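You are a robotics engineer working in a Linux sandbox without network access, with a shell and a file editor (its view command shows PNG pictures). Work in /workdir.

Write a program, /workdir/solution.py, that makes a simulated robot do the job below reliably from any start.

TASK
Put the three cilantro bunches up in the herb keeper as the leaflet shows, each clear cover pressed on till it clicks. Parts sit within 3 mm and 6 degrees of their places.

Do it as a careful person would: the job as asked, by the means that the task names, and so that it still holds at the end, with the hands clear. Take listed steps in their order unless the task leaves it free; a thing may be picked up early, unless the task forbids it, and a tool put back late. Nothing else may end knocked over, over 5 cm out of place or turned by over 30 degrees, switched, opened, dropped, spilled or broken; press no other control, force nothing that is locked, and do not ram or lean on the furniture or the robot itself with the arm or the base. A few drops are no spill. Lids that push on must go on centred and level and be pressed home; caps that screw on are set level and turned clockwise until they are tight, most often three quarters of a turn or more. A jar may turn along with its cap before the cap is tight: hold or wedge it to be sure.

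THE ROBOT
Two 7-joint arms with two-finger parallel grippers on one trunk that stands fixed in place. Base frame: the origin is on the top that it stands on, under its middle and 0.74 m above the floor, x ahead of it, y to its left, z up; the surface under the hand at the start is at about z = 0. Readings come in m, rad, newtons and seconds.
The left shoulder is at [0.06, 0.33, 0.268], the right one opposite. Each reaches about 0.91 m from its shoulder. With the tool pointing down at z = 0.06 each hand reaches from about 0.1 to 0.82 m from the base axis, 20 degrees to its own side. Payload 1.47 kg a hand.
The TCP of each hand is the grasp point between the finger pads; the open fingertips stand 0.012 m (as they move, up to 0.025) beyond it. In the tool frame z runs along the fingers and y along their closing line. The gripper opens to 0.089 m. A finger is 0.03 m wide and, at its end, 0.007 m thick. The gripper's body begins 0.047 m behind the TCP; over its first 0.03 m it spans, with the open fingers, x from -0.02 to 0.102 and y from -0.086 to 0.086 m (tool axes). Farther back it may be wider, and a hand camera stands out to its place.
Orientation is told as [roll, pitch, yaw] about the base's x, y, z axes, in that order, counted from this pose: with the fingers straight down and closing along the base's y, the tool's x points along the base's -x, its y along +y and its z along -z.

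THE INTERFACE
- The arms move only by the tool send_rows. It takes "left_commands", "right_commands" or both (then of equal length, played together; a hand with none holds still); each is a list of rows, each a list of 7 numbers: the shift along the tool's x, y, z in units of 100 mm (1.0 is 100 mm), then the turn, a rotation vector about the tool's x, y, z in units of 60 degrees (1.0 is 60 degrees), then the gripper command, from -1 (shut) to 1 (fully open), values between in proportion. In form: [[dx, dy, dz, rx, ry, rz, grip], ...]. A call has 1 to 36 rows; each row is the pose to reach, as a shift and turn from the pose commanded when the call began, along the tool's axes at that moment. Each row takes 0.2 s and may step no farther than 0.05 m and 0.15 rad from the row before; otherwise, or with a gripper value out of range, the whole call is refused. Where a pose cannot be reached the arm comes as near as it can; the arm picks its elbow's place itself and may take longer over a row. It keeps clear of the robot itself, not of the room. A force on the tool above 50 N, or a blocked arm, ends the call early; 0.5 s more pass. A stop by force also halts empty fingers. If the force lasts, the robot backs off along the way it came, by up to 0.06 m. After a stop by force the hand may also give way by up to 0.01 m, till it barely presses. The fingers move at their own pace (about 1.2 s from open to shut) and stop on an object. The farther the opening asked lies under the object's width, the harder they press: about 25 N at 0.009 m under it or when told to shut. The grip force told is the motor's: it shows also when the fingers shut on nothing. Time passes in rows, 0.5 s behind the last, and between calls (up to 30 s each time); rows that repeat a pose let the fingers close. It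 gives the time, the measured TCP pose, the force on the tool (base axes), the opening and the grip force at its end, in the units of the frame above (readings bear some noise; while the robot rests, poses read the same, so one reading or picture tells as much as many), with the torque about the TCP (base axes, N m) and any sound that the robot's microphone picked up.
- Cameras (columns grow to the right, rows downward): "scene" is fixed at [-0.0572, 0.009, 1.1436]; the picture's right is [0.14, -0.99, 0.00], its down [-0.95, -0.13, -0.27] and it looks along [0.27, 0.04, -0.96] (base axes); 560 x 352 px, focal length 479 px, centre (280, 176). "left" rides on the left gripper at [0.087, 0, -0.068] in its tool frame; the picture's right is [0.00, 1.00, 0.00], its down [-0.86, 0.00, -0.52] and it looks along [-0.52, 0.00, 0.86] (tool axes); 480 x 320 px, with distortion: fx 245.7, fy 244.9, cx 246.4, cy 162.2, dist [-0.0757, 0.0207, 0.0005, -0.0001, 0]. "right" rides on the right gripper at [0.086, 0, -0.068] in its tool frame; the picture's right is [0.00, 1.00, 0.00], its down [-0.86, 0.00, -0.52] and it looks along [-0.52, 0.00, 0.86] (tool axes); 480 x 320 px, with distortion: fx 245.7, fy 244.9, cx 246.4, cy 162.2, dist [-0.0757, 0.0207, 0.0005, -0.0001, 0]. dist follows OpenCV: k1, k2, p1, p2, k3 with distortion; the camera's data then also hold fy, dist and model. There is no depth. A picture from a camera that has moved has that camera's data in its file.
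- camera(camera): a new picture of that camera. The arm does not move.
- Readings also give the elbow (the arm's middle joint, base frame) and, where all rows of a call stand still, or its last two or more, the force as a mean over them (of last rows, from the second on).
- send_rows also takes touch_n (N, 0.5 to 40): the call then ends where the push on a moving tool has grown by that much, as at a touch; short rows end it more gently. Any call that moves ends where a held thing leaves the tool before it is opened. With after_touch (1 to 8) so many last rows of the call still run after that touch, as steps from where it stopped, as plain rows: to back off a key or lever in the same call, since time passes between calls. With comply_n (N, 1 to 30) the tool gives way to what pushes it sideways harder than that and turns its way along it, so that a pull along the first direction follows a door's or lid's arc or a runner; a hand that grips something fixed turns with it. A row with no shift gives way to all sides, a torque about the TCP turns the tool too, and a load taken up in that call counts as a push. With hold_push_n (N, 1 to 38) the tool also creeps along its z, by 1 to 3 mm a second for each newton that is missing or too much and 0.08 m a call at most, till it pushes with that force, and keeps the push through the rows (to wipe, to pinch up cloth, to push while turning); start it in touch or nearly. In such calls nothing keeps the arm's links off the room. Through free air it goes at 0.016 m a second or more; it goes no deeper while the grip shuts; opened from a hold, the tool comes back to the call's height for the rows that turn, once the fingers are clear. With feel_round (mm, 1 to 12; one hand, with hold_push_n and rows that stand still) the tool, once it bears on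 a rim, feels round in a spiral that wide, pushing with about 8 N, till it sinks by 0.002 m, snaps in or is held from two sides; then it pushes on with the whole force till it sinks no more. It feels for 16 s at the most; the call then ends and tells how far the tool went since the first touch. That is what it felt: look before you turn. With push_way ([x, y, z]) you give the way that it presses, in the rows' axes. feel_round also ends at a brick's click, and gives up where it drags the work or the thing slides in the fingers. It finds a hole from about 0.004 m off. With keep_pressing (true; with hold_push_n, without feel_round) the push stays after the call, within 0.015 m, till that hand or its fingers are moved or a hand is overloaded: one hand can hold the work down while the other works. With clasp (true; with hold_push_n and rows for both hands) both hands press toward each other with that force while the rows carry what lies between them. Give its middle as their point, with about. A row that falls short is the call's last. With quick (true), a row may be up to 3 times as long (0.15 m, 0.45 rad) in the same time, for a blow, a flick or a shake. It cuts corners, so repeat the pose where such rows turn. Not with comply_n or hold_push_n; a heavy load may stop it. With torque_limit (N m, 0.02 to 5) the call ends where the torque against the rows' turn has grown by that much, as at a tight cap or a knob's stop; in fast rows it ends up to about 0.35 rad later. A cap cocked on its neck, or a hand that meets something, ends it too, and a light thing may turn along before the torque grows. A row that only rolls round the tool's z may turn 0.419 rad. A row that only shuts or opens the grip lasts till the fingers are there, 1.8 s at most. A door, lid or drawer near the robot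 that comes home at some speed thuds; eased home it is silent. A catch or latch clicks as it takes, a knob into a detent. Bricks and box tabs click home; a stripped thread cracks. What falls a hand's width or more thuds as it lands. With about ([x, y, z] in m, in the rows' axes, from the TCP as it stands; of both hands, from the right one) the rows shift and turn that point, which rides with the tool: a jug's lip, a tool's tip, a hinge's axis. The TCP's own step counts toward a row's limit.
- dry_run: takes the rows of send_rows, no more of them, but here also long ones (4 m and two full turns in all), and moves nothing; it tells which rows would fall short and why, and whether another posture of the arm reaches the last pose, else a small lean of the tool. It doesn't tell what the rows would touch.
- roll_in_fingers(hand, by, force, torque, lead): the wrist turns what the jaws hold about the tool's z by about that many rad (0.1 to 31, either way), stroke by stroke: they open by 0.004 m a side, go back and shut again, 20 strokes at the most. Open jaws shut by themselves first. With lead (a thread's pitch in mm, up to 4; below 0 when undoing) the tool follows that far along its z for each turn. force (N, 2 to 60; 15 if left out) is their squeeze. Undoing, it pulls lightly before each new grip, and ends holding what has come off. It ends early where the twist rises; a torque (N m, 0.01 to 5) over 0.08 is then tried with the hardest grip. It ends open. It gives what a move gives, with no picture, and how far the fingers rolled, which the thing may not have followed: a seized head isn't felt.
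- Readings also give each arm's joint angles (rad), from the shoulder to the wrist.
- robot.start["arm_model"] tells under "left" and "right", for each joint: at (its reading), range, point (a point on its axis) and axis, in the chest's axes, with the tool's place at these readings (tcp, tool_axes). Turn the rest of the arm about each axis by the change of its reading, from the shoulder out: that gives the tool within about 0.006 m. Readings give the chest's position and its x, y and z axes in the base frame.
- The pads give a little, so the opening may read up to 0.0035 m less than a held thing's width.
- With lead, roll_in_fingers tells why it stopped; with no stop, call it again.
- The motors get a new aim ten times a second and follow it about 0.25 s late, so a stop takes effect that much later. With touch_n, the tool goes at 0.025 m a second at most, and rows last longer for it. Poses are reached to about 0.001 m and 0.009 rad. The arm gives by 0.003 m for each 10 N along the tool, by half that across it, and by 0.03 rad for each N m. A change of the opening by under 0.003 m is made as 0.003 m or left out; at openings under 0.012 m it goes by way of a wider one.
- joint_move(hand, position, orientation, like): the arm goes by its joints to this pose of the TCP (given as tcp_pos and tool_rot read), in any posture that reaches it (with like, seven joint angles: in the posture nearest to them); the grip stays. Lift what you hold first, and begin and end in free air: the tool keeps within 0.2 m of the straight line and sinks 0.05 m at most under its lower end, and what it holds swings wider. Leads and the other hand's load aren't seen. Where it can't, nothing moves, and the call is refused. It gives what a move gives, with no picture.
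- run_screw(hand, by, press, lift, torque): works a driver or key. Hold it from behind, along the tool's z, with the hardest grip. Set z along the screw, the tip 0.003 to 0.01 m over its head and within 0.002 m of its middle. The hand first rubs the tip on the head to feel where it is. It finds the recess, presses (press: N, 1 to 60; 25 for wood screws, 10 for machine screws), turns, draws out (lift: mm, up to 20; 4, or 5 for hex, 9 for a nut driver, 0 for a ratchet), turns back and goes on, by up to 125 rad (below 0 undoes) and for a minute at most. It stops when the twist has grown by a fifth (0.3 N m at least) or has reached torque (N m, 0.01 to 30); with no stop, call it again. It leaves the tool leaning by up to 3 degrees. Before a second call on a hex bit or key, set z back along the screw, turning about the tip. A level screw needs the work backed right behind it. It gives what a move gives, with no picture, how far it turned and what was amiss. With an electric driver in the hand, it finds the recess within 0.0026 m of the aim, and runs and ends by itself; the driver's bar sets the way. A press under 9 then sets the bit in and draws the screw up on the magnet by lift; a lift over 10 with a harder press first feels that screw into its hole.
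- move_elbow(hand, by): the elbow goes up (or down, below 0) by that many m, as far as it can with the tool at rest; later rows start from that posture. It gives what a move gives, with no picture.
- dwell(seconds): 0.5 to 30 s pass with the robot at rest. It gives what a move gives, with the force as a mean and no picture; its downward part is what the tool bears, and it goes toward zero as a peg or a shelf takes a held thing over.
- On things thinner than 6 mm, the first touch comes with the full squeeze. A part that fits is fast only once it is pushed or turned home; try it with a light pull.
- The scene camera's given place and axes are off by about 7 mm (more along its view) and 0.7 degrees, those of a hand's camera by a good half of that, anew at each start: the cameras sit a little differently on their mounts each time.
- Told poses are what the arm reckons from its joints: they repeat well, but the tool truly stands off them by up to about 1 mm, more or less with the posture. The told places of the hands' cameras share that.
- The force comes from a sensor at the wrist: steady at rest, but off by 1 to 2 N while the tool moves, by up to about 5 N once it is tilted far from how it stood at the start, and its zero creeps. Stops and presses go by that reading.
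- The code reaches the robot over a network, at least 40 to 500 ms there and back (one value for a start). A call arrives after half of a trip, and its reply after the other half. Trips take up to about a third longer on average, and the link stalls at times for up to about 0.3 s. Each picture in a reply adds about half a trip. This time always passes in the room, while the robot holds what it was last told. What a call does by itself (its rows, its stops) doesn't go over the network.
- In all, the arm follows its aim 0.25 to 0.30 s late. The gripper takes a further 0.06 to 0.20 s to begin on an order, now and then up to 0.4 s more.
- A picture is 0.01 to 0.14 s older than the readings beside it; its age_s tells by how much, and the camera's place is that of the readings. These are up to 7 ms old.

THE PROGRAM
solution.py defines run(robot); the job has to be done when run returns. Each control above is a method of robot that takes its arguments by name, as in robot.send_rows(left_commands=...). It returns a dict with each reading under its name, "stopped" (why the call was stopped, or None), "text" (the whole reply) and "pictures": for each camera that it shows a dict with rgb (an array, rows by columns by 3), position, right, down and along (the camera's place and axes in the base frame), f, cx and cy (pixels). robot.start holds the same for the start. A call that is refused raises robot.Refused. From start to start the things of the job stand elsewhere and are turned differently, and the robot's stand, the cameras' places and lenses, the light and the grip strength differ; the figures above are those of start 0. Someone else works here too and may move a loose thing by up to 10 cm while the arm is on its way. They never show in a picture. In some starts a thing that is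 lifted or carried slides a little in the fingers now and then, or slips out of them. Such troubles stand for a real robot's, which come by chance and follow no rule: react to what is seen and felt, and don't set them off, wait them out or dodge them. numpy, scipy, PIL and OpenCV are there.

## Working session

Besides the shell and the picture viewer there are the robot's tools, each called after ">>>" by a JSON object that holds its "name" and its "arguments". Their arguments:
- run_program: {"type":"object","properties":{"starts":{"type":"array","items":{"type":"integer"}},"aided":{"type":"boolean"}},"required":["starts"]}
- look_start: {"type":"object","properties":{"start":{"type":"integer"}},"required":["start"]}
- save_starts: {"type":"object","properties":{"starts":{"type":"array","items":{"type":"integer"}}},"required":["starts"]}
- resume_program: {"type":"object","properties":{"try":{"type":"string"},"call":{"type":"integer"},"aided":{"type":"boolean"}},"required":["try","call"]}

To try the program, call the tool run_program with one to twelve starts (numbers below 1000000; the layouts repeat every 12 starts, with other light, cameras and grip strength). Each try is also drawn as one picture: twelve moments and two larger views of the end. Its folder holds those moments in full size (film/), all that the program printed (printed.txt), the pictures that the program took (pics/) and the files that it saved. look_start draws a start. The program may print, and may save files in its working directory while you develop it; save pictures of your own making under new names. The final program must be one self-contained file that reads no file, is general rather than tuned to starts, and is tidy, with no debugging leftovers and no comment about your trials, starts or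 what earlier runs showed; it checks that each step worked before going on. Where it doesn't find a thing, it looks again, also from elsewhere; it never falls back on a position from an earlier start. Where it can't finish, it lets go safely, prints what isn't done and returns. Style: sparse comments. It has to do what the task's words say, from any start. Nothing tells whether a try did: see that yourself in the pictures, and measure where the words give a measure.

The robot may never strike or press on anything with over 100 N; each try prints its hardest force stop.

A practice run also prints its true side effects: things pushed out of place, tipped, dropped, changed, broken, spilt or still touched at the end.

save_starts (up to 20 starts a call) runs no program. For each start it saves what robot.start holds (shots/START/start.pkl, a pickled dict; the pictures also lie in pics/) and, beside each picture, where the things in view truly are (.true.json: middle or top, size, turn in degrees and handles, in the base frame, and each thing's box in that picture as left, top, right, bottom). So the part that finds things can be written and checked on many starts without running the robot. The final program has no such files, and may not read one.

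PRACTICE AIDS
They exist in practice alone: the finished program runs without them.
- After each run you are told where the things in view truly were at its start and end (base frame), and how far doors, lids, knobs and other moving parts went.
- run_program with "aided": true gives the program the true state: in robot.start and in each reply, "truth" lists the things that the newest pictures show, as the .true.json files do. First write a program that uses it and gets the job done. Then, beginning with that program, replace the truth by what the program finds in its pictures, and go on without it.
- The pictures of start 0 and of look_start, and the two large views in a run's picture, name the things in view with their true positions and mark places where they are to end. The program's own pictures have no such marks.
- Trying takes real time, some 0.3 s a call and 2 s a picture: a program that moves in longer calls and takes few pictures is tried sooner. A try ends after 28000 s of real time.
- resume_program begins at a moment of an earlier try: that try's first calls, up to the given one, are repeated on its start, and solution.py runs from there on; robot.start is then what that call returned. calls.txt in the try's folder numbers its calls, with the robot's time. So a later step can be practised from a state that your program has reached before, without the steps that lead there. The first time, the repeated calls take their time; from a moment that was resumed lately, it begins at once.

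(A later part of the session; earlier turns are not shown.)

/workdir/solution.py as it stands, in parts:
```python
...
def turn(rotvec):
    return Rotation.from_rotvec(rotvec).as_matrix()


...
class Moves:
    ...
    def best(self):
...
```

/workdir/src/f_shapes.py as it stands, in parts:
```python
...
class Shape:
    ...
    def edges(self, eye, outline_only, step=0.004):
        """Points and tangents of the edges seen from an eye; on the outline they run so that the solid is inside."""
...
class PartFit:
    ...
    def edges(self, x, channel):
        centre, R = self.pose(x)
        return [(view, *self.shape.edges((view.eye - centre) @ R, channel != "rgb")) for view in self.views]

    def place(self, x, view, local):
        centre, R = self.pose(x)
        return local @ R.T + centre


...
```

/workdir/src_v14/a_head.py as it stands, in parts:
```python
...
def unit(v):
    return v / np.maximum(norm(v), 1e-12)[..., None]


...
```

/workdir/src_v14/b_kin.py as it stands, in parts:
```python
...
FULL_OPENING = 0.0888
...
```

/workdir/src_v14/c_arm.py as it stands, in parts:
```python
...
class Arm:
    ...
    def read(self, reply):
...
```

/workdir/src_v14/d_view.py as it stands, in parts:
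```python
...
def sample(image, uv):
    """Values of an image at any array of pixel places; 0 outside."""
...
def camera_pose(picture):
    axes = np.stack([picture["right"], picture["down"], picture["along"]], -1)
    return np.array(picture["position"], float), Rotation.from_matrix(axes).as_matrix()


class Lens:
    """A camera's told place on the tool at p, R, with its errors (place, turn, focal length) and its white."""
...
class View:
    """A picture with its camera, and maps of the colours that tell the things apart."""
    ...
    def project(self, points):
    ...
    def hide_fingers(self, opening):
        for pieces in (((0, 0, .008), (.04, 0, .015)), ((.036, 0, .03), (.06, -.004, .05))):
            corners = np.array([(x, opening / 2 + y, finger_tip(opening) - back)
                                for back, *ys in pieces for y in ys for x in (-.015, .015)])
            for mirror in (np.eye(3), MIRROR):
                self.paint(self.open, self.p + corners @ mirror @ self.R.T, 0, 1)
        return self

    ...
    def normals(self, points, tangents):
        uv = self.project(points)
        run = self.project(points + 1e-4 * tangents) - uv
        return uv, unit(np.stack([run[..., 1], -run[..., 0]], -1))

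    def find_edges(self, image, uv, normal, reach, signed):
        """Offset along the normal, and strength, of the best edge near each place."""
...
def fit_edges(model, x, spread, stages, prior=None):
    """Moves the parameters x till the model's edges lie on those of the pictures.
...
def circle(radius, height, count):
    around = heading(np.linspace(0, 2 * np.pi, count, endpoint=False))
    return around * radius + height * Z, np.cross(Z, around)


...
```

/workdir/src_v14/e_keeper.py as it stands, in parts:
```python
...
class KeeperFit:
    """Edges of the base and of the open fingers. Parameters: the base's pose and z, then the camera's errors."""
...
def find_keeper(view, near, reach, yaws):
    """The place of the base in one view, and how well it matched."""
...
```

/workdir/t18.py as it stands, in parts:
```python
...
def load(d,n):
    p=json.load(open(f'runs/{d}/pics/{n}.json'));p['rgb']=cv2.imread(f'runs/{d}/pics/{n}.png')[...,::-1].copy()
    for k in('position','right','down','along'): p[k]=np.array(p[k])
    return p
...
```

```bash
cd /workdir; grep -n "not seen clearly" -B48 -A12 solution.py; grep -n "^def calibrate" -A45 solution.py; grep -n "^def find_keeper" -A32 solution.py; ls runs/046_start299/pics | grep png | tr '\n' ' '
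```

```text
1735-        view, other = View(arm.picture(), arm.lens).hide_fingers(arm.opening), self.other(arm)
1736-        hand = hand_balls(other.opening, True)
1737-        hand = np.c_[tool_points(other.p, other.R, hand), hand[:, 3] + 0.001]
1738-        view.hide_balls(np.vstack([arm.links()[LINK_FRAME < 5], other.links(), hand]), norm(focus - view.eye) + 0.03)
1739-        return view
1740-
1741-    def find_base(self, arm):
1742-        """Looks down on the table's middle, then on other spots, till the keeper base shows; returns that picture."""
1743-        for spot in np.array([(0.35, 0, 0), (0.3, 0.15 * arm.outward, 0), (0.3, -0.15 * arm.outward, 0), (0.5, 0, 0)]):
1744-            if self.point_camera(arm, spot + [-0.08, 0, 0.52], spot, (-20, 0, 20, 160, 180, 200), needed=True):
1745-                picture = arm.picture()
1746-                view = View(picture, arm.lens)
1747-                pose, match = find_keeper(view, spot, (0.16, 0.24), np.radians(np.arange(-90, 90, 4)))
1748-                if match > 0.72:
1749-                    self.scene.keeper = Keeper(pose)
1750-                    arm.lens.white = self.scene.keeper.white([view])
1751-                    return picture
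1752-        raise Trouble("the keeper base was not found")
1753-
1754-    def first_look(self):
1755-        """Finds the base, the leaflet and the table's sides from high above."""
1756-        for arm in self.arms:
1757-            arm.move(np.r_[arm.p[:2], max(arm.p[2], 0.38)])
1758-        views = []
1759-        for arm in self.arms[::-1]:
1760-            self.park(self.other(arm))
1761-            views.append(View(self.find_base(arm), arm.lens).hide_fingers(arm.opening))
1762-            spot = np.array([0.42, 0.36 * arm.outward, 0])
1763-            if self.point_camera(arm, np.array([0.3, 0.28 * arm.outward, 0.52]), spot, needed=True):
1764-                views.append(self.view(arm, spot))
1765-        self.scene.measure_room(views, 0.02)
1766-
1767-    def calibrate(self, arm):
1768-        """Fits the arm's camera to the empty base, seen from all round; returns those views."""
1769-        keeper = self.scene.keeper
1770-        self.park(self.other(arm))
1771-        for shift in np.array([(0, 0, 0), (-0.03, 0, 0.02), (0.02, 0, -0.01)]):
1772-            pictures = []
1773-            for x, y, z, down in ((-0.09, 0, 0.22, 0), (0, 0.09, 0.23, -90), (0, -0.09, 0.23, 90), (0.04, 0, 0.32, 0)):
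1774-                eye = keeper.centre + shift + [x, y * arm.outward, z]
1775-                downs = down * arm.outward + np.arange(-30, 31, 15)
1776-                if self.point_camera(arm, eye, keeper.centre + BASE_TOP * Z, downs, needed=len(pictures) < 2):
1777-                    pictures.append(arm.picture())
1778-            if len(pictures) > 1:
1779-                keeper.pose = find_keeper(View(pictures[0], arm.lens), keeper.pose, (0.12, 0.12),
1780-                                          keeper.pose[2] + np.radians(np.arange(-20, 21, 2)))[0]
1781-                if calibrate(keeper, arm.lens, pictures):
1782-                    return [View(picture, arm.lens).hide_fingers(arm.opening) for picture in pictures]
1783:        raise Trouble("the keeper base was not seen clearly")
1784-
1785-    def arms_for(self, point):
1786-        """Both arms, the one that is better placed for a point first."""
1787-        return self.arms if point[1] > self.scene.keeper.pose[1] + 0.02 else self.arms[::-1]
1788-
1789-    def look_around(self, spot, height=0.28):
1790-        """Views of a spot on the table from three sides, other ones each time."""
1791-        spot = np.clip(spot, (0.1, self.scene.edges[1], 0), (0.75, self.scene.edges[0], 0.1))
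1792-        arm, other = self.arms_for(spot)
1793-        self.park(other)
1794-        self.round += 1
1795-        views = []
847:def calibrate(keeper, lens, pictures):
848-    """Fits the base's pose and a hand camera's errors to pictures of the empty base; returns whether that worked."""
849-    views = [View(picture, lens).hide_fingers(FULL_OPENING) for picture in pictures]
850-    model = KeeperFit(views, [View(picture, lens) for picture in pictures])
851-    spread = np.array([.02, .02, .05, 1e-5, .004, .004, .008, .008, .008, .008, .012])
852-    x, met = fit_edges(model, np.r_[keeper.pose, np.zeros(8)], spread,
853-                       [("rgb", reach) for reach in (8, 7, 6, 5, 4, 3, 2, 1.5, 1.5)])
854-    if met < 0.55:
855-        return False
856-    keeper.pose = x[:3]
857-    for view in views:
858-        view.set_lens(x[4:])
859-    lens.fix, lens.white = x[4:], keeper.white(views)
860-    return True
861-
862-
863-def find_keeper(view, near, reach, yaws):
864-    """The place of the base in one view, and how well it matched."""
865-    step, half = 0.004, 39
866-    xs, ys = (near[k] + np.arange(-reach[k] - half * step, reach[k] + (half + 1) * step, step) for k in (0, 1))
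867-    plan = plan_view(view, np.ascontiguousarray(view.rgb[..., 2]), xs, ys, BASE_TOP)[0]
868-    ticks = np.arange(-half, half + 1) * step
869-    cells = grid(ticks, ticks, [0.0]).reshape(len(ticks), len(ticks), 3)
870-    best = (np.r_[near[:2], 0.0], 0.0)
871-    for yaw in yaws:
872-        local = np.abs(cells @ rot_z(yaw))
873-        outside = (local[..., :2] - BASE_HALF[:2]).max(-1)
874-        hole = np.hypot(local[..., 0], np.minimum(local[..., 1], np.abs(local[..., 1] - SOCKET_STEP))) < SOCKET_RADIUS
875-        model = cv2.GaussianBlur(np.float32((outside < 0) - 0.5 * hole), (0, 0), 0.8)
876-        match = cv2.matchTemplate(plan, model, cv2.TM_CCOEFF_NORMED, mask=np.float32(outside < 0.018))
877-        match = np.where(np.abs(match) <= 1, match, 0)
878-        i, j = np.unravel_index(match.argmax(), match.shape)
879-        if match[i, j] > best[1]:
880-            best = (np.array([xs[i + half], ys[j + half], yaw]), float(match[i, j]))
881-    return best
882-
883-
884-# ---------------------------------------------------------------- the room
885-
886-EASEL = np.array([0.098, 0.21, 0.265])  # half depth, half width, height
887-CUP_BOARD, HERB_BOARD = np.array([[0.105, 0.135, 0.01], [0.15, 0.13, 0.01]])
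888-COUNTER_TOP = 0.16
889-
890-
891-class Sheet:
892-    """A flat quadrangle of known shape that stands on the table, found by a colour; its pose is x, y, yaw."""
863:def find_keeper(view, near, reach, yaws):
864-    """The place of the base in one view, and how well it matched."""
865-    step, half = 0.004, 39
866-    xs, ys = (near[k] + np.arange(-reach[k] - half * step, reach[k] + (half + 1) * step, step) for k in (0, 1))
867-    plan = plan_view(view, np.ascontiguousarray(view.rgb[..., 2]), xs, ys, BASE_TOP)[0]
868-    ticks = np.arange(-half, half + 1) * step
869-    cells = grid(ticks, ticks, [0.0]).reshape(len(ticks), len(ticks), 3)
870-    best = (np.r_[near[:2], 0.0], 0.0)
871-    for yaw in yaws:
872-        local = np.abs(cells @ rot_z(yaw))
873-        outside = (local[..., :2] - BASE_HALF[:2]).max(-1)
874-        hole = np.hypot(local[..., 0], np.minimum(local[..., 1], np.abs(local[..., 1] - SOCKET_STEP))) < SOCKET_RADIUS
875-        model = cv2.GaussianBlur(np.float32((outside < 0) - 0.5 * hole), (0, 0), 0.8)
876-        match = cv2.matchTemplate(plan, model, cv2.TM_CCOEFF_NORMED, mask=np.float32(outside < 0.018))
877-        match = np.where(np.abs(match) <= 1, match, 0)
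878-        i, j = np.unravel_index(match.argmax(), match.shape)
879-        if match[i, j] > best[1]:
880-            best = (np.array([xs[i + half], ys[j + half], yaw]), float(match[i, j]))
881-    return best
882-
883-
884-# ---------------------------------------------------------------- the room
885-
886-EASEL = np.array([0.098, 0.21, 0.265])  # half depth, half width, height
887-CUP_BOARD, HERB_BOARD = np.array([[0.105, 0.135, 0.01], [0.15, 0.13, 0.01]])
888-COUNTER_TOP = 0.16
889-
890-
891-class Sheet:
892-    """A flat quadrangle of known shape that stands on the table, found by a colour; its pose is x, y, yaw."""
893-
894-    def __init__(self, views, corners, channel, y_range=(-0.55, 0.55)):
895-        self.views = views
000_left.png 000_right.png 000_scene.png 006_right.png 011_right.png 015_left.png 018_left.png 020_left.png 027_left.png 031_left.png 035_left.png 038_left.png 042_left.png 044_left.png 047_left.png 049_left.png 052_left.png 056_right.png 062_right.png 065_right.png 069_right.png 072_right.png 078_right.png 082_right.png 086_right.png 088_right.png 095_right.png 098_right.png 101_right.png 
```

```bash
cd /workdir; python3 - <<'EOF'
import glob,cv2,numpy as np
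fs=sorted(glob.glob('runs/046_start299/pics/*.png'))
ims=[]
for f in fs[:20]:
    im=cv2.resize(cv2.imread(f),(400,267));cv2.putText(im,f.split('/')[-1],(4,16),0,.55,(0,255,255),1);ims.append(im)
while len(ims)%4: ims.append(np.zeros_like(ims[0]))
cv2.imwrite('m299.png',np.vstack([np.hstack(ims[i:i+4]) for i in range(0,len(ims),4)]))
EOF
```

```text
(no output)
```

View /workdir/m299.png

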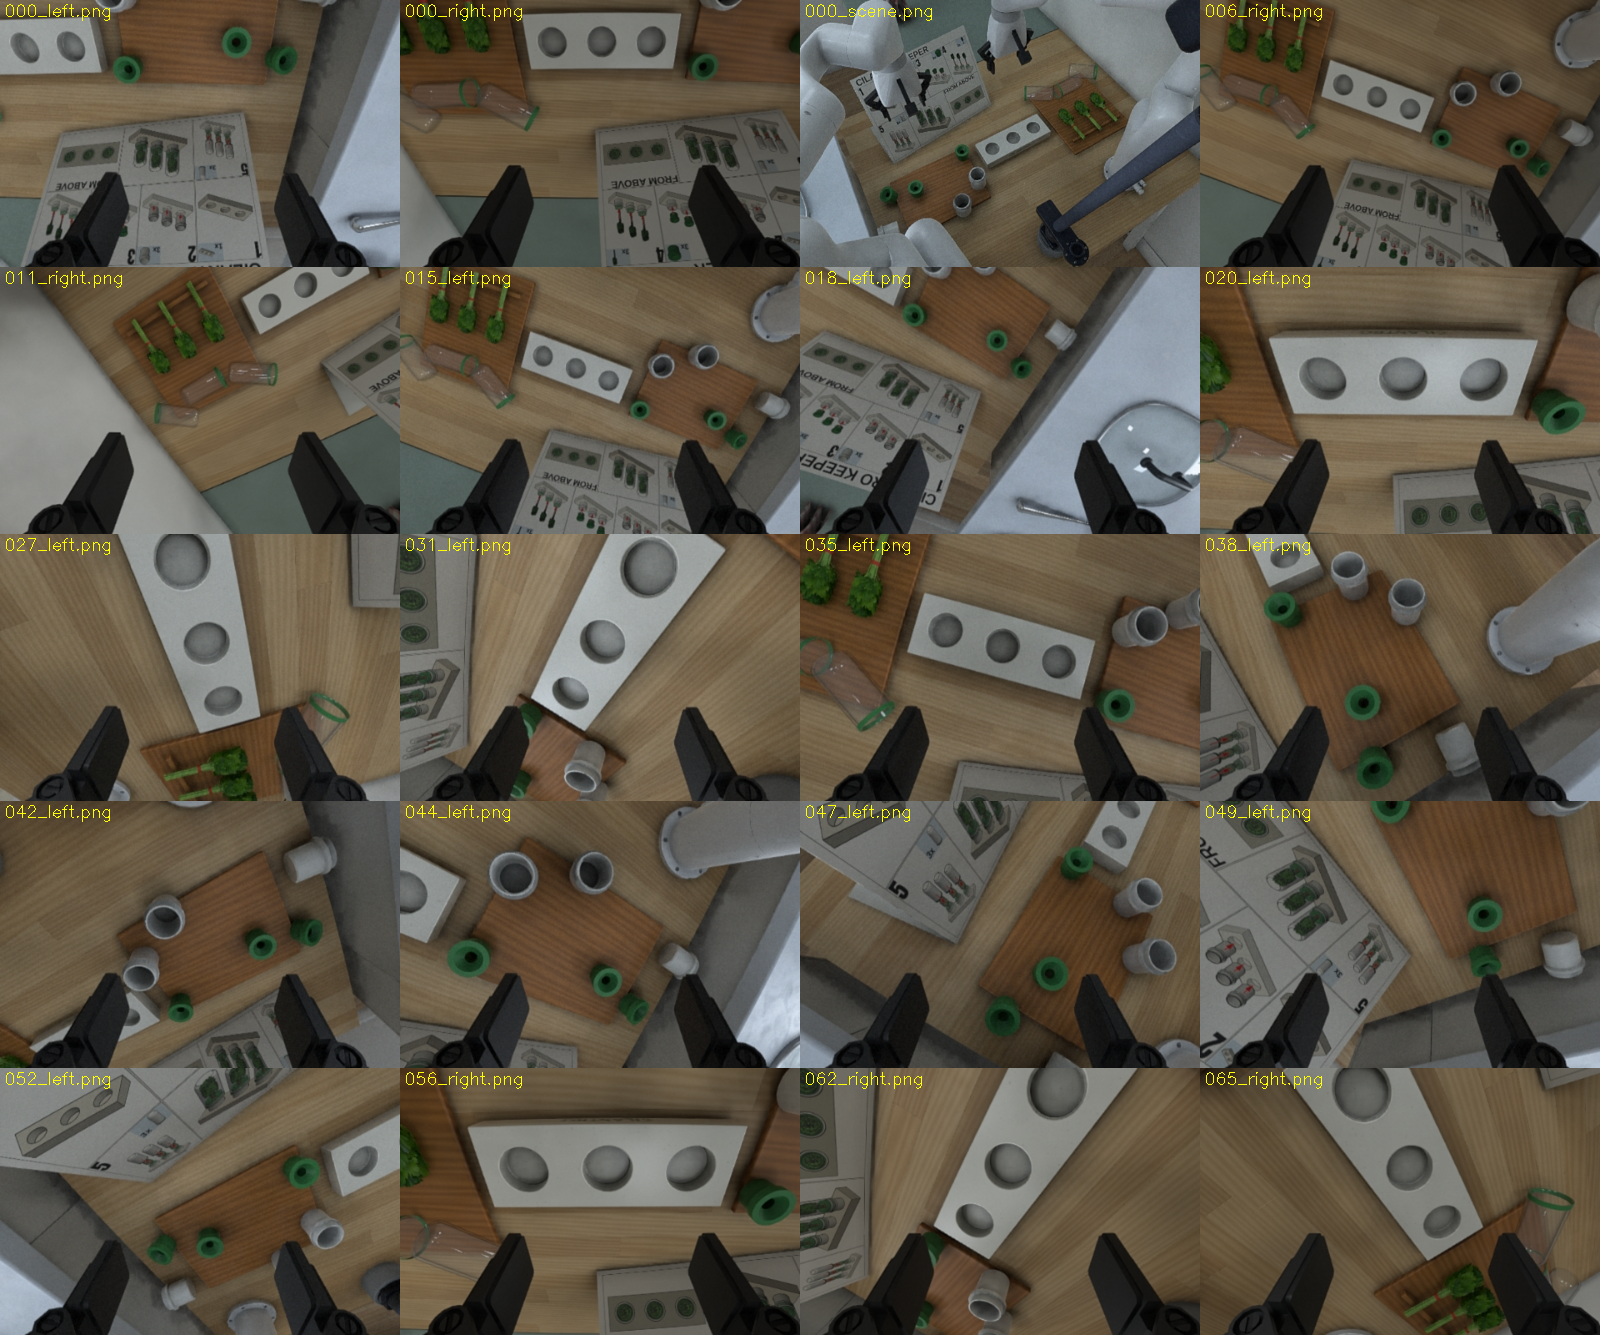

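```bash
cd /workdir; cat t18.py | head -20; grep -n "^def fit_edges" -A48 solution.py; grep -n "^class KeeperFit" -A50 solution.py; cat runs/046_start299/pics/056_right.json | head -c 700; grep -n "^class Lens" -A30 solution.py
```

```text
import os,json,time,cv2,numpy as np
src=''.join(open('src/'+f).read() for f in sorted(os.listdir('src')) if f.endswith('.py'))
exec(src+'\ndef log(*a): print(*[np.round(x,3) if not isinstance(x,str) else x for x in a])\n')
def load(d,n):
    p=json.load(open(f'runs/{d}/pics/{n}.json'));p['rgb']=cv2.imread(f'runs/{d}/pics/{n}.png')[...,::-1].copy()
    for k in('position','right','down','along'): p[k]=np.array(p[k])
    return p
def view(d,n,opening):
    p=load(d,n);L=Lens(p);p0=load(d,'000_'+n.split('_')[1])
    L.at=np.array([.0865,0,-.068]);a=unit(np.array([-.52,0,.86]));L.axes=np.stack([Y,np.cross(a,Y),a],-1)
    return View(p,L).hide_fingers(opening)
if __name__=='__main__':
    d='044_start280';V=[view(d,'561_right',.055),view(d,'562_left',.088)];p,R=V[0].p,V[0].R;print(p,R.round(2))
    g=Grip(Part(COVER,np.array([.072,0,finger_tip(.055)-.012]),-X),.055);guess=g.part(p,R);print(guess.centre,guess.axis)
    t=time.time();s=held_part(guess,V);print(s and (s.centre,s.axis,s.met),time.time()-t)
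    ticks=np.arange(-5,6)*.003;shifts=grid(ticks,[0.],ticks)@R.T
    for a in range(-130,131,10):
        S=turn(np.radians(a)*R[:,1]);o=outline_guesses(COVER,V,p+S@(guess.centre-p),[S@guess.axis],shifts)[0];f=fit_part(o,V,axes=frame_about(o.axis,R[:,1]),spread=(.0007,.005,.005,.15,.012));print(a,round(o.met,3),round(f.met,3),round(colour_match(f,V),2))
    ims=[]
    for n in('492_right','500_right','515_left','536_right'):
702:def fit_edges(model, x, spread, stages, prior=None):
703-    """Moves the parameters x till the model's edges lie on those of the pictures.
704-
705-    model.edges(x, channel) lists (view, local points, local tangents); model.place(x, view, local) puts them in the
706-    base frame. A stage is (channel, reach in pixels). Returns x and the share of the edges that were met."""
707-    x, prior, met = np.array(x, float), np.array(x if prior is None else prior, float), 0.0
708-    for channel, reach in stages:
709-        found, count = [], 0
710-        for view, points, tangents in model.edges(x, channel):
711-            world = model.place(x, view, points)
712-            uv, normal = view.normals(world, (model.place(x, view, points + 1e-3 * tangents) - world) * 1e3)
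713-            shown = sample(view.open, uv) > 0.99
714-            count += shown.sum()
715-            if shown.any():
716-                offset, strength = view.find_edges(getattr(view, channel), uv[shown], normal[shown], reach,
717-                                                   signed=channel != "rgb")
718-                weight = np.minimum(strength / EDGE_STRENGTH[channel], 1) ** 2
719-                found.append((view, points[shown], normal[shown], uv[shown] + offset[:, None] * normal[shown], weight))
720-        if count < 12:
721-            return x, 0.0
722-        weight = np.concatenate([f[4] for f in found])
723-
724-        def misses(x):
725-            return np.concatenate([((v.project(model.place(x, v, p)) - at) * n).sum(-1) for v, p, n, at, _ in found])
726-
727-        miss = misses(x)
728-        J = np.stack([(misses(x + 0.01 * step) - miss) * 100 for step in np.diag(spread)], -1)
729-        move, scale = np.zeros(len(x)), max(0.3 * reach, 0.45)
730-        for _ in range(5):
731-            w = weight / (1 + ((miss + J @ move) / scale) ** 2) / (2 * scale) ** 2
732-            move = np.linalg.solve(J.T * w @ J + np.eye(len(x)), -J.T @ (w * miss) - (x - prior) / spread)
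733-        x = x + move * spread
734-        met = float((weight * np.exp(-0.5 * ((miss + J @ move) / 0.7) ** 2)).sum() / count)
735-    return x, met
736-
737-
738-EDGE_STRENGTH = {"rgb": 5.0, "green": 0.15, "emerald": 0.15, "pale": 0.12, "ring": 0.1, "greenness": 0.045,
739-                 "shade": 0.14}
740-
741-
742-def circle(radius, height, count):
743-    around = heading(np.linspace(0, 2 * np.pi, count, endpoint=False))
744-    return around * radius + height * Z, np.cross(Z, around)
745-
746-
747-def line(a, b, count):
748-    return np.linspace(a, b, count + 2)[1:-1], np.tile(unit(np.subtract(b, a)), (count, 1))
749-
750-
820:class KeeperFit:
821-    """Edges of the base and of the open fingers. Parameters: the base's pose and z, then the camera's errors."""
822-
823-    def __init__(self, views, finger_views=(), slots=range(3)):
824-        self.views, self.finger_views = list(views), list(finger_views)
825-        corners = np.array([(1, 1), (-1, 1), (-1, -1), (1, -1), (1, 1)]) * (BASE_HALF[:2] - 0.0003)
826-        corners = np.c_[corners, np.full(5, BASE_TOP)]
827-        rim, around = circle(SOCKET_RADIUS, BASE_TOP, 36)
828-        self.base = joined([line(a, b, int(norm(b - a) / 0.006)) for a, b in zip(corners, corners[1:])]
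829-                           + [(rim + (1 - slot) * SOCKET_STEP * Y, around) for slot in slots])
830-        half = joined([line((-.0149, .0449, .008), (-.0149, .0449, -.021), 12),
831-                       line((-.013, .0449, .0105), (.013, .0449, .0105), 10),
832-                       line((.0147, .0455, .0105), (.0147, .0515, .0105), 4),
833-                       line((.0147, .0526, .009), (.0147, .0526, -.002), 5)])
834-        self.fingers = joined([half, (half[0] @ MIRROR, half[1] @ MIRROR)])
835-
836-    def edges(self, x, channel):
837-        return [(view, *self.base) for view in self.views] + [(view, *self.fingers) for view in self.finger_views]
838-
839-    def place(self, x, view, local):
840-        if len(x) > 4:
841-            view.set_lens(x[4:])
842-        if view in self.finger_views:
843-            return view.p + local @ view.R.T
844-        return local @ rot_z(x[2]).T + [x[0], x[1], x[3]]
845-
846-
847-def calibrate(keeper, lens, pictures):
848-    """Fits the base's pose and a hand camera's errors to pictures of the empty base; returns whether that worked."""
849-    views = [View(picture, lens).hide_fingers(FULL_OPENING) for picture in pictures]
850-    model = KeeperFit(views, [View(picture, lens) for picture in pictures])
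851-    spread = np.array([.02, .02, .05, 1e-5, .004, .004, .008, .008, .008, .008, .012])
852-    x, met = fit_edges(model, np.r_[keeper.pose, np.zeros(8)], spread,
853-                       [("rgb", reach) for reach in (8, 7, 6, 5, 4, 3, 2, 1.5, 1.5)])
854-    if met < 0.55:
855-        return False
856-    keeper.pose = x[:3]
857-    for view in views:
858-        view.set_lens(x[4:])
859-    lens.fix, lens.white = x[4:], keeper.white(views)
860-    return True
861-
862-
863-def find_keeper(view, near, reach, yaws):
864-    """The place of the base in one view, and how well it matched."""
865-    step, half = 0.004, 39
866-    xs, ys = (near[k] + np.arange(-reach[k] - half * step, reach[k] + (half + 1) * step, step) for k in (0, 1))
867-    plan = plan_view(view, np.ascontiguousarray(view.rgb[..., 2]), xs, ys, BASE_TOP)[0]
868-    ticks = np.arange(-half, half + 1) * step
869-    cells = grid(ticks, ticks, [0.0]).reshape(len(ticks), len(ticks), 3)
870-    best = (np.r_[near[:2], 0.0], 0.0)
{"position": [0.2581, -0.0737, 0.2194], "right": [0.0017, 1.0, 0.0001], "down": [0.8432, -0.0015, 0.5375], "along": [0.5375, -0.0007, -0.8432], "f": 245.7, "cx": 246.4, "cy": 162.2, "fy": 244.9, "dist": [-0.0757, 0.0207, 0.0005, -0.0001, 0], "model": "radial", "age_s": 0.037}537:class Lens:
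538-    """A camera's told place on the tool at p, R, with its errors (place, turn, focal length) and its white."""
539-
540-    def __init__(self, picture, p=np.zeros(3), R=np.eye(3)):
541-        eye, axes = camera_pose(picture)
542-        self.at, self.axes = (eye - p) @ R, R.T @ axes
543-        self.fix, self.white = np.zeros(7), np.ones(3)
544-
545-    def tool_pose(self, eye, target, down):
546-        """The tool pose that has the camera at eye and the target a little above the picture's middle."""
547-        along = unit(target - eye)
548-        right = unit(np.cross(down, along))
549-        R = np.stack([right, np.cross(along, right), along], -1) @ turn(-0.12 * X) @ self.axes.T
550-        return eye - R @ self.at, R
551-
552-
553-def colour_map(make):
554-    """A map of a view that is worked out when it is needed, and kept for the latest views only."""
555-    return property(lru_cache(maxsize=6)(make))
556-
557-
558-def disc(size):
559-    return cv2.getStructuringElement(cv2.MORPH_ELLIPSE, (size, size))
560-
561-
562-class View:
563-    """A picture with its camera, and maps of the colours that tell the things apart."""
564-
565-    def __init__(self, picture, lens):
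566-        self.told_eye, self.told_axes = camera_pose(picture)
567-        self.R = self.told_axes @ lens.axes.T
```

```bash
cd /workdir; cat > t20.py <<'EOF'
exec(open('t18.py').read().split("if __name__")[0])
import glob,sys
def mk(d,names):
    P=[load(d,n) for n in names];side=names[0].split('_')[1]
    p0=load(d,'000_'+side)
    L=Lens(p0);e,ax=camera_pose(p0)
    L.at=np.array([.0865,0,-.068]);a=unit(np.array([-.52,0,.86]));L.axes=np.stack([Y,np.cross(a,Y),a],-1)
    return P,L
def parts(model,x):
    out=[]
    for view,points,t in model.edges(x,'rgb'):
        w=model.place(x,view,points);uv,n=view.normals(w,(model.place(x,view,points+1e-3*t)-w)*1e3);s=sample(view.open,uv)>.99
        o,st=view.find_edges(view.rgb,uv[s],n[s],1.5,signed=False);wt=np.minimum(st/5,1)**2
        out.append('%.2f/%.2f'%((wt*np.exp(-.5*(o/.7)**2)).mean(),wt.mean()))
    return out
def go(d,names,pose):
    P,L=mk(d,names)
    pose=find_keeper(View(P[0],L),pose,(.12,.12),np.radians(np.arange(-20,21,2)))[0]
    views=[View(p,L).hide_fingers(FULL_OPENING) for p in P];model=KeeperFit(views,[View(p,L) for p in P])
    spread=np.array([.02,.02,.05,1e-5,.004,.004,.008,.008,.008,.008,.012])
    x,met=fit_edges(model,np.r_[pose,np.zeros(8)],spread,[("rgb",r) for r in (8,7,6,5,4,3,2,1.5,1.5)])
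    print(d,names[0],pose.round(3),'met %.3f'%met,x.round(4),parts(model,x),flush=True)
np.set_printoptions(suppress=True,linewidth=200)
if __name__=='__main__':
    d='046_start299';pose=np.array([.35,-.074,0])
    go(d,['020_left','027_left','031_left','035_left'],pose)
    go(d,['056_right','062_right','065_right','069_right'],pose)
    go(d,['072_right','078_right','082_right','086_right'],pose)
    go(d,['088_right','095_right','098_right','101_right'],pose)
    for s in (296,297,298,301,303):
        d=f'046_start{s}';R=sorted(os.path.basename(f)[:-4] for f in glob.glob(f'runs/{d}/pics/*_right.png'));Lf=sorted(os.path.basename(f)[:-4] for f in glob.glob(f'runs/{d}/pics/*_left.png'))
        go(d,Lf[3:7],pose);go(d,R[3:7],pose)
EOF
timeout 100 python3 t20.py
```

```text
046_start299 020_left [ 0.35  -0.074  0.   ] met 0.943 [ 0.3486 -0.0734  0.0003  0.      0.0025 -0.0002 -0.0072 -0.0048 -0.0037 -0.0059  0.0098] ['0.97/1.00', '0.95/1.00', '0.92/0.98', '0.91/1.00', '0.98/0.99', '0.94/1.00', '0.94/0.99', '0.99/1.00']
046_start299 056_right [ 0.338 -0.07   0.   ] met 0.400 [ 0.3414 -0.0728  0.0021 -0.      0.0005  0.001   0.0001 -0.0008 -0.0214 -0.0055  0.0082] ['0.37/0.71', '0.17/0.32', '0.11/0.29', '0.89/1.00', '0.43/0.52', '0.39/0.46', '0.45/0.56', '0.42/0.52']
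046_start299 072_right [ 0.338 -0.074  0.   ] met 0.643 [ 0.3453 -0.0757 -0.0022  0.     -0.0018  0.0053  0.0014 -0.0021 -0.0111  0.0032  0.0016] ['0.59/0.88', '0.30/0.45', '0.36/0.51', '0.91/1.00', '0.94/1.00', '0.95/1.00', '0.96/1.00', '0.95/1.00']
046_start299 088_right [ 0.338 -0.074  0.   ] met 0.442 [ 0.3426 -0.0789  0.0375 -0.     -0.0036  0.0013  0.0004 -0.0074 -0.0024 -0.0332 -0.0091] ['0.91/1.00', '0.16/0.30', '0.13/0.23', '0.35/0.69', '0.54/0.67', '0.55/0.66', '0.57/0.69', '0.55/0.69']
046_start296 022_left [ 0.354 -0.074  0.   ] met 0.877 [ 0.3501 -0.0754 -0.0005  0.     -0.0002 -0.0016 -0.0034  0.0033  0.0028 -0.0052  0.0168] ['0.84/1.00', '0.92/0.99', '0.89/0.99', '0.80/1.00', '0.92/0.97', '0.93/0.97', '0.94/0.97', '0.90/0.97']
046_start296 050_right [ 0.354 -0.074  0.   ] met 0.896 [ 0.3501 -0.0728  0.0004 -0.      0.0023 -0.0037  0.0038 -0.0023 -0.001   0.0012 -0.0004] ['0.85/1.00', '0.96/1.00', '0.92/0.97', '0.84/1.00', '0.91/0.97', '0.89/0.95', '0.92/0.96', '0.92/0.97']
046_start297 019_left [ 0.35  -0.074  0.   ] met 0.918 [ 0.3504 -0.0732  0.0034 -0.      0.0034 -0.0005 -0.0006  0.0031 -0.0016 -0.0021  0.011 ] ['0.92/1.00', '0.89/0.99', '0.95/0.99', '0.89/1.00', '0.96/0.98', '0.95/0.98', '0.96/0.98', '0.89/0.98']
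046_start297 051_right [ 0.35  -0.074  0.   ] met 0.912 [ 0.3499 -0.0729  0.003  -0.     -0.0016  0.0003 -0.0005 -0.0026  0.0048 -0.0032  0.0029] ['0.92/1.00', '0.98/1.00', '0.91/0.99', '0.77/1.00', '0.98/1.00', '0.98/1.00', '0.94/1.00', '0.98/1.00']
046_start298 019_left [ 0.346 -0.074  0.   ] met 0.945 [ 0.3501 -0.0735 -0.0003  0.     -0.001   0.0028 -0.0041 -0.0009  0.0013  0.0018  0.0124] ['0.96/1.00', '0.95/1.00', '0.96/1.00', '0.93/1.00', '0.96/1.00', '0.96/1.00', '0.89/0.94', '0.93/0.98']
046_start298 056_right [ 0.346 -0.07   0.   ] met 0.939 [ 0.3493 -0.0725 -0.0003 -0.     -0.0023  0.0015  0.0039 -0.0011  0.0004  0.0007 -0.0023] ['0.95/1.00', '0.95/0.99', '0.93/0.99', '0.92/1.00', '0.95/0.97', '0.92/0.94', '0.96/0.98', '0.96/0.98']
046_start301 021_left [ 0.346 -0.07   0.   ] met 0.927 [ 0.3497 -0.0736 -0.0002  0.     -0.0016  0.0036 -0.0017  0.0072 -0.0013 -0.0007  0.0151] ['0.93/1.00', '0.90/1.00', '0.97/1.00', '0.86/1.00', '0.98/1.00', '0.98/1.00', '0.99/1.00', '0.97/1.00']
046_start301 057_right [ 0.346 -0.078  0.   ] met 0.911 [ 0.35   -0.0746  0.0006 -0.      0.0025  0.0046 -0.0005 -0.0005 -0.0014 -0.0004  0.0006] ['0.94/1.00', '0.98/1.00', '0.86/0.98', '0.83/1.00', '0.95/0.98', '0.98/1.00', '0.93/1.00', '0.94/0.98']
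046_start303 022_left [ 0.35  -0.078  0.   ] met 0.914 [ 0.3505 -0.0733  0.0007  0.      0.0046  0.0004 -0.004   0.0049 -0.002   0.0005  0.01  ] ['0.81/1.00', '0.91/0.98', '0.95/1.00', '0.94/1.00', '0.97/1.00', '0.96/1.00', '0.96/1.00', '0.94/0.98']
046_start303 048_right [ 0.346 -0.074  0.   ] met 0.920 [ 0.3502 -0.0741 -0.0003 -0.      0.0012  0.0034 -0.0032 -0.0065  0.0035  0.0094 -0.0008] ['0.95/1.00', '0.94/1.00', '0.89/1.00', '0.86/1.00', '0.95/1.00', '0.96/1.00', '0.94/0.99', '0.95/1.00']
```

```bash
cd /workdir; cat > t21.py <<'EOF'
exec(open('t20.py').read().split("if __name__=='__main__':\n    d='046")[0])
spread=np.array([.02,.02,.05,1e-5,.004,.004,.008,.008,.008,.008,.012])
def go2(d,names,pose0,err=np.zeros(3)):
    P,L=mk(d,names);L.fix=np.zeros(7)
    for p in P:
        ax=np.stack([p['right'],p['down'],p['along']],-1)@turn(err);p['right'],p['down'],p['along']=ax.T
    L.axes=L.axes@turn(err)
    t=time.time()
    poses=[find_keeper(View(p,L),pose0,(.12,.12) if k==0 else (.04,.04),pose0[2]+np.radians(np.arange(-20,21,2)))[0] for k,p in enumerate(P)]
    views=[View(p,L).hide_fingers(FULL_OPENING) for p in P];model=KeeperFit(views,[View(p,L) for p in P])
    out=[];best=(0,0)
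    for name,pose in (('first',poses[0]),('mean',np.mean(poses,0)),('prior',pose0)):
        for lead in ((),(14,12,10)):
            x,met=fit_edges(model,np.r_[pose,np.zeros(8)],spread,[("rgb",r) for r in (*lead,8,7,6,5,4,3,2,1.5,1.5)])
            out.append('%s%s %.2f'%(name,'W' if lead else '',met));best=max(best,(x,met),key=lambda f:f[1])
    print(d,names[0],err,out,best[0].round(4),'%.1fs'%(time.time()-t),flush=True)
d='046_start299';pose=np.array([.3486,-.0734,0])
go2(d,['056_right','062_right','065_right','069_right'],pose)
go2(d,['072_right','078_right','082_right','086_right'],pose)
go2(d,['088_right','095_right','098_right','101_right'],pose)
for s,e in ((296,[.03,0,0]),(297,[-.03,0,0]),(298,[0,.03,0]),(301,[.025,-.025,.02])):
    d=f'046_start{s}';R=sorted(os.path.basename(f)[:-4] for f in glob.glob(f'runs/{d}/pics/*_right.png'))
    go2(d,R[3:7],pose+[.004,-.004,0],np.array(e))
EOF
timeout 100 python3 t21.py; grep -n "def set_lens" -A8 solution.py; grep -n "def calibrate" src/*.py
```

```text
046_start299 056_right [0. 0. 0.] ['first 0.61', 'firstW 0.70', 'mean 0.70', 'meanW 0.70', 'prior 0.70', 'priorW 0.70'] [ 0.3509 -0.0759  0.0021 -0.     -0.0026  0.0028  0.0038 -0.0286 -0.0054  0.0012 -0.0122] 6.2s
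046_start299 072_right [0. 0. 0.] ['first 0.46', 'firstW 0.76', 'mean 0.76', 'meanW 0.76', 'prior 0.76', 'priorW 0.76'] [ 0.3505 -0.0758 -0.0004 -0.     -0.0025  0.0029  0.0035 -0.0282 -0.0065  0.0009 -0.0094] 6.6s
046_start299 088_right [0. 0. 0.] ['first 0.40', 'firstW 0.75', 'mean 0.75', 'meanW 0.75', 'prior 0.75', 'priorW 0.75'] [ 0.3505 -0.0761 -0.0033 -0.     -0.0021  0.0026  0.0039 -0.0308 -0.0099  0.0022 -0.0121] 6.5s
046_start296 050_right [0.03 0.   0.  ] ['first 0.90', 'firstW 0.90', 'mean 0.90', 'meanW 0.90', 'prior 0.90', 'priorW 0.90'] [ 0.3501 -0.0728  0.0004 -0.      0.0023 -0.0035  0.0039 -0.0321 -0.0009  0.0012 -0.0002] 6.7s
046_start297 051_right [-0.03  0.    0.  ] ['first 0.91', 'firstW 0.91', 'mean 0.91', 'meanW 0.91', 'prior 0.91', 'priorW 0.91'] [ 0.3499 -0.0729  0.003  -0.     -0.0016  0.0003 -0.0005  0.0272  0.0049 -0.0032  0.0029] 6.7s
046_start298 056_right [0.   0.03 0.  ] ['first 0.70', 'firstW 0.94', 'mean 0.94', 'meanW 0.94', 'prior 0.71', 'priorW 0.94'] [ 0.3493 -0.0725  0.0002 -0.     -0.0025  0.0015  0.0038 -0.0011 -0.0291  0.0002 -0.0023] 6.4s
046_start301 057_right [ 0.025 -0.025  0.02 ] ['first 0.51', 'firstW 0.91', 'mean 0.91', 'meanW 0.91', 'prior 0.91', 'priorW 0.91'] [ 0.35   -0.0746 -0.0006 -0.      0.0027  0.0045 -0.0007 -0.0254  0.0228 -0.0194  0.0007] 6.7s
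577:    def set_lens(self, fix):
578-        self.eye = self.told_eye + self.told_axes @ fix[:3]
579-        self.axes = self.told_axes @ turn(fix[3:6])
580-        self.focal = self.told_focal * (1 + fix[6])
581-
582-    @colour_map
583-    def rgb(self):
584-        rgb = np.float32(self.raw) / self.white
585-        return cv2.GaussianBlur(rgb * np.float32(90 / np.median(rgb[..., 1])), (0, 0), 0.6)
src/e_keeper.py:66:def calibrate(keeper, lens, pictures):
src/i_job.py:115:    def calibrate(self, arm):
```

```bash
cd /workdir; cat runs/046_start299/pics/000_right.json; echo; cat runs/046_start298/pics/000_right.json; echo; cat > t22.py <<'EOF'
exec(open('t20.py').read().split("if __name__=='__main__':\n    d='046")[0])
d='046_start299';pose=np.array([.3486,-.0734,0])
for names in (['056_right','062_right','065_right','069_right'],['072_right','078_right','082_right','086_right']):
  for sp,fing in (([.004,.004,.008,.008,.008,.008,.012],1),([.004,.004,.008,.016,.016,.016,.02],1),([.004,.004,.008,.016,.016,.016,.02],0)):
    P,L=mk(d,names);spread=np.r_[.02,.02,.05,1e-5,sp]
    views=[View(p,L).hide_fingers(FULL_OPENING) for p in P];model=KeeperFit(views,[View(p,L) for p in P] if fing else ())
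    x,met=fit_edges(model,np.r_[pose,np.zeros(8)],spread,[("rgb",r) for r in (14,12,10,8,7,6,5,4,3,2,1.5,1.5)])
    print(fing,'%.2f'%met,x.round(4),parts(model,x),flush=True)
    if fing and sp[3]>.01 and names[0]=='056_right':
        ims=[]
        for view,points,t in model.edges(x,'rgb')[:5]:
            im=cv2.resize(view.raw[...,::-1].copy(),None,fx=2,fy=2,interpolation=cv2.INTER_CUBIC)
            if view in model.finger_views: im=np.uint8(np.clip(im*2.5,0,255))
            for u in view.project(model.place(x,view,points)): cv2.circle(im,(int(u[0]*2+.5),int(u[1]*2+.5)),1,(0,0,255),-1)
            ims.append(im)
        cv2.imwrite('m299.png',np.vstack([np.hstack(ims[:2]),np.hstack([ims[2],ims[4]])]))
EOF
timeout 100 python3 t22.py
```

```text
{"position": [0.2974, -0.0639, 0.406], "right": [0.0001, 1.0, -0.0029], "down": [0.8557, 0.0014, 0.5174], "along": [0.5174, -0.0024, -0.8557], "f": 245.7, "cx": 246.4, "cy": 162.2, "fy": 244.9, "dist": [-0.0757, 0.0207, 0.0005, -0.0001, 0], "model": "radial", "age_s": 0.024}
{"position": [0.2968, -0.0806, 0.3886], "right": [-0.0004, 1.0, 0.0001], "down": [0.8576, 0.0004, 0.5144], "along": [0.5144, 0.0003, -0.8576], "f": 245.7, "cx": 246.4, "cy": 162.2, "fy": 244.9, "dist": [-0.0757, 0.0207, 0.0005, -0.0001, 0], "model": "radial", "age_s": 0.131}
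1 0.70 [ 0.3509 -0.0759  0.002  -0.     -0.0026  0.0028  0.0038 -0.0286 -0.0054  0.0012 -0.0122] ['0.23/0.55', '0.74/0.99', '0.65/0.97', '0.91/1.00', '0.96/1.00', '0.95/0.99', '0.96/1.00', '0.95/0.98']
1 0.70 [ 0.3509 -0.0759  0.0019 -0.     -0.0026  0.0028  0.0039 -0.0289 -0.0055  0.0013 -0.0127] ['0.23/0.57', '0.74/0.99', '0.65/0.97', '0.90/1.00', '0.96/1.00', '0.95/0.99', '0.96/1.00', '0.95/0.98']
0 0.93 [ 0.3502 -0.0754 -0.0095 -0.     -0.0024  0.0097  0.0038 -0.0041 -0.0088  0.0107 -0.0108] ['0.96/1.00', '0.95/0.99', '0.92/0.99', '0.87/1.00']
1 0.76 [ 0.3505 -0.0758 -0.0004 -0.     -0.0025  0.0029  0.0035 -0.0282 -0.0065  0.0008 -0.0094] ['0.48/1.00', '0.81/0.99', '0.71/0.98', '0.86/1.00', '0.92/1.00', '0.95/1.00', '0.96/1.00', '0.97/1.00']
1 0.76 [ 0.3505 -0.0758 -0.0008 -0.     -0.0025  0.0028  0.0036 -0.0285 -0.0068  0.001  -0.01  ] ['0.50/1.00', '0.80/0.99', '0.71/0.98', '0.84/1.00', '0.92/1.00', '0.95/1.00', '0.96/1.00', '0.97/1.00']
0 0.94 [ 0.3502 -0.0755 -0.0012 -0.     -0.0026  0.0096  0.0022 -0.0045 -0.0062  0.0034 -0.0023] ['0.96/1.00', '0.95/1.00', '0.93/0.98', '0.93/1.00']
```

View /workdir/m299.png

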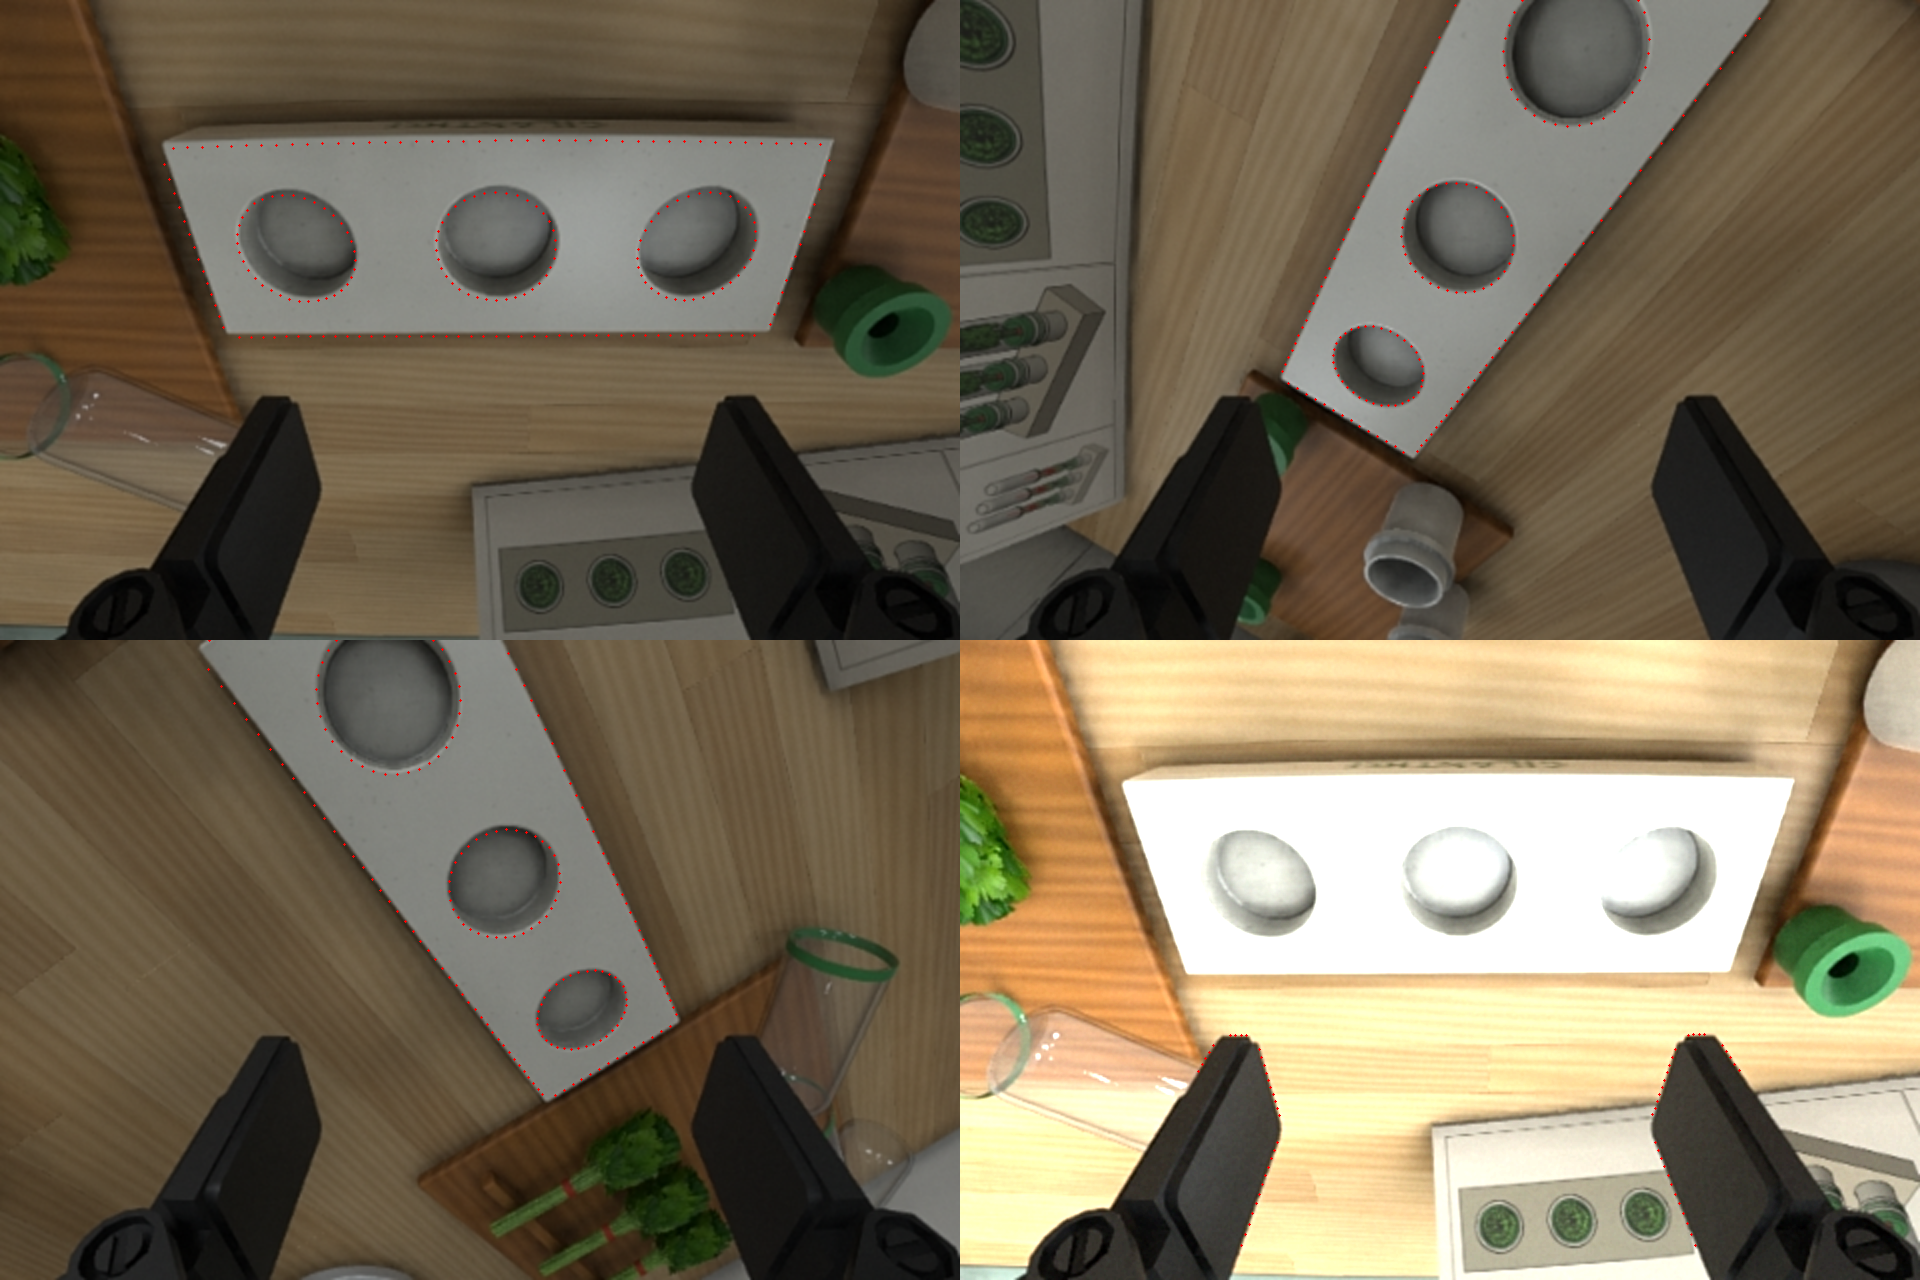

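>>> {"name": "save_starts", "arguments": {"starts": [299]}}

```text
shots/299: start.pkl, pics/000_scene.true.json, pics/000_right.true.json, pics/000_left.true.json
```

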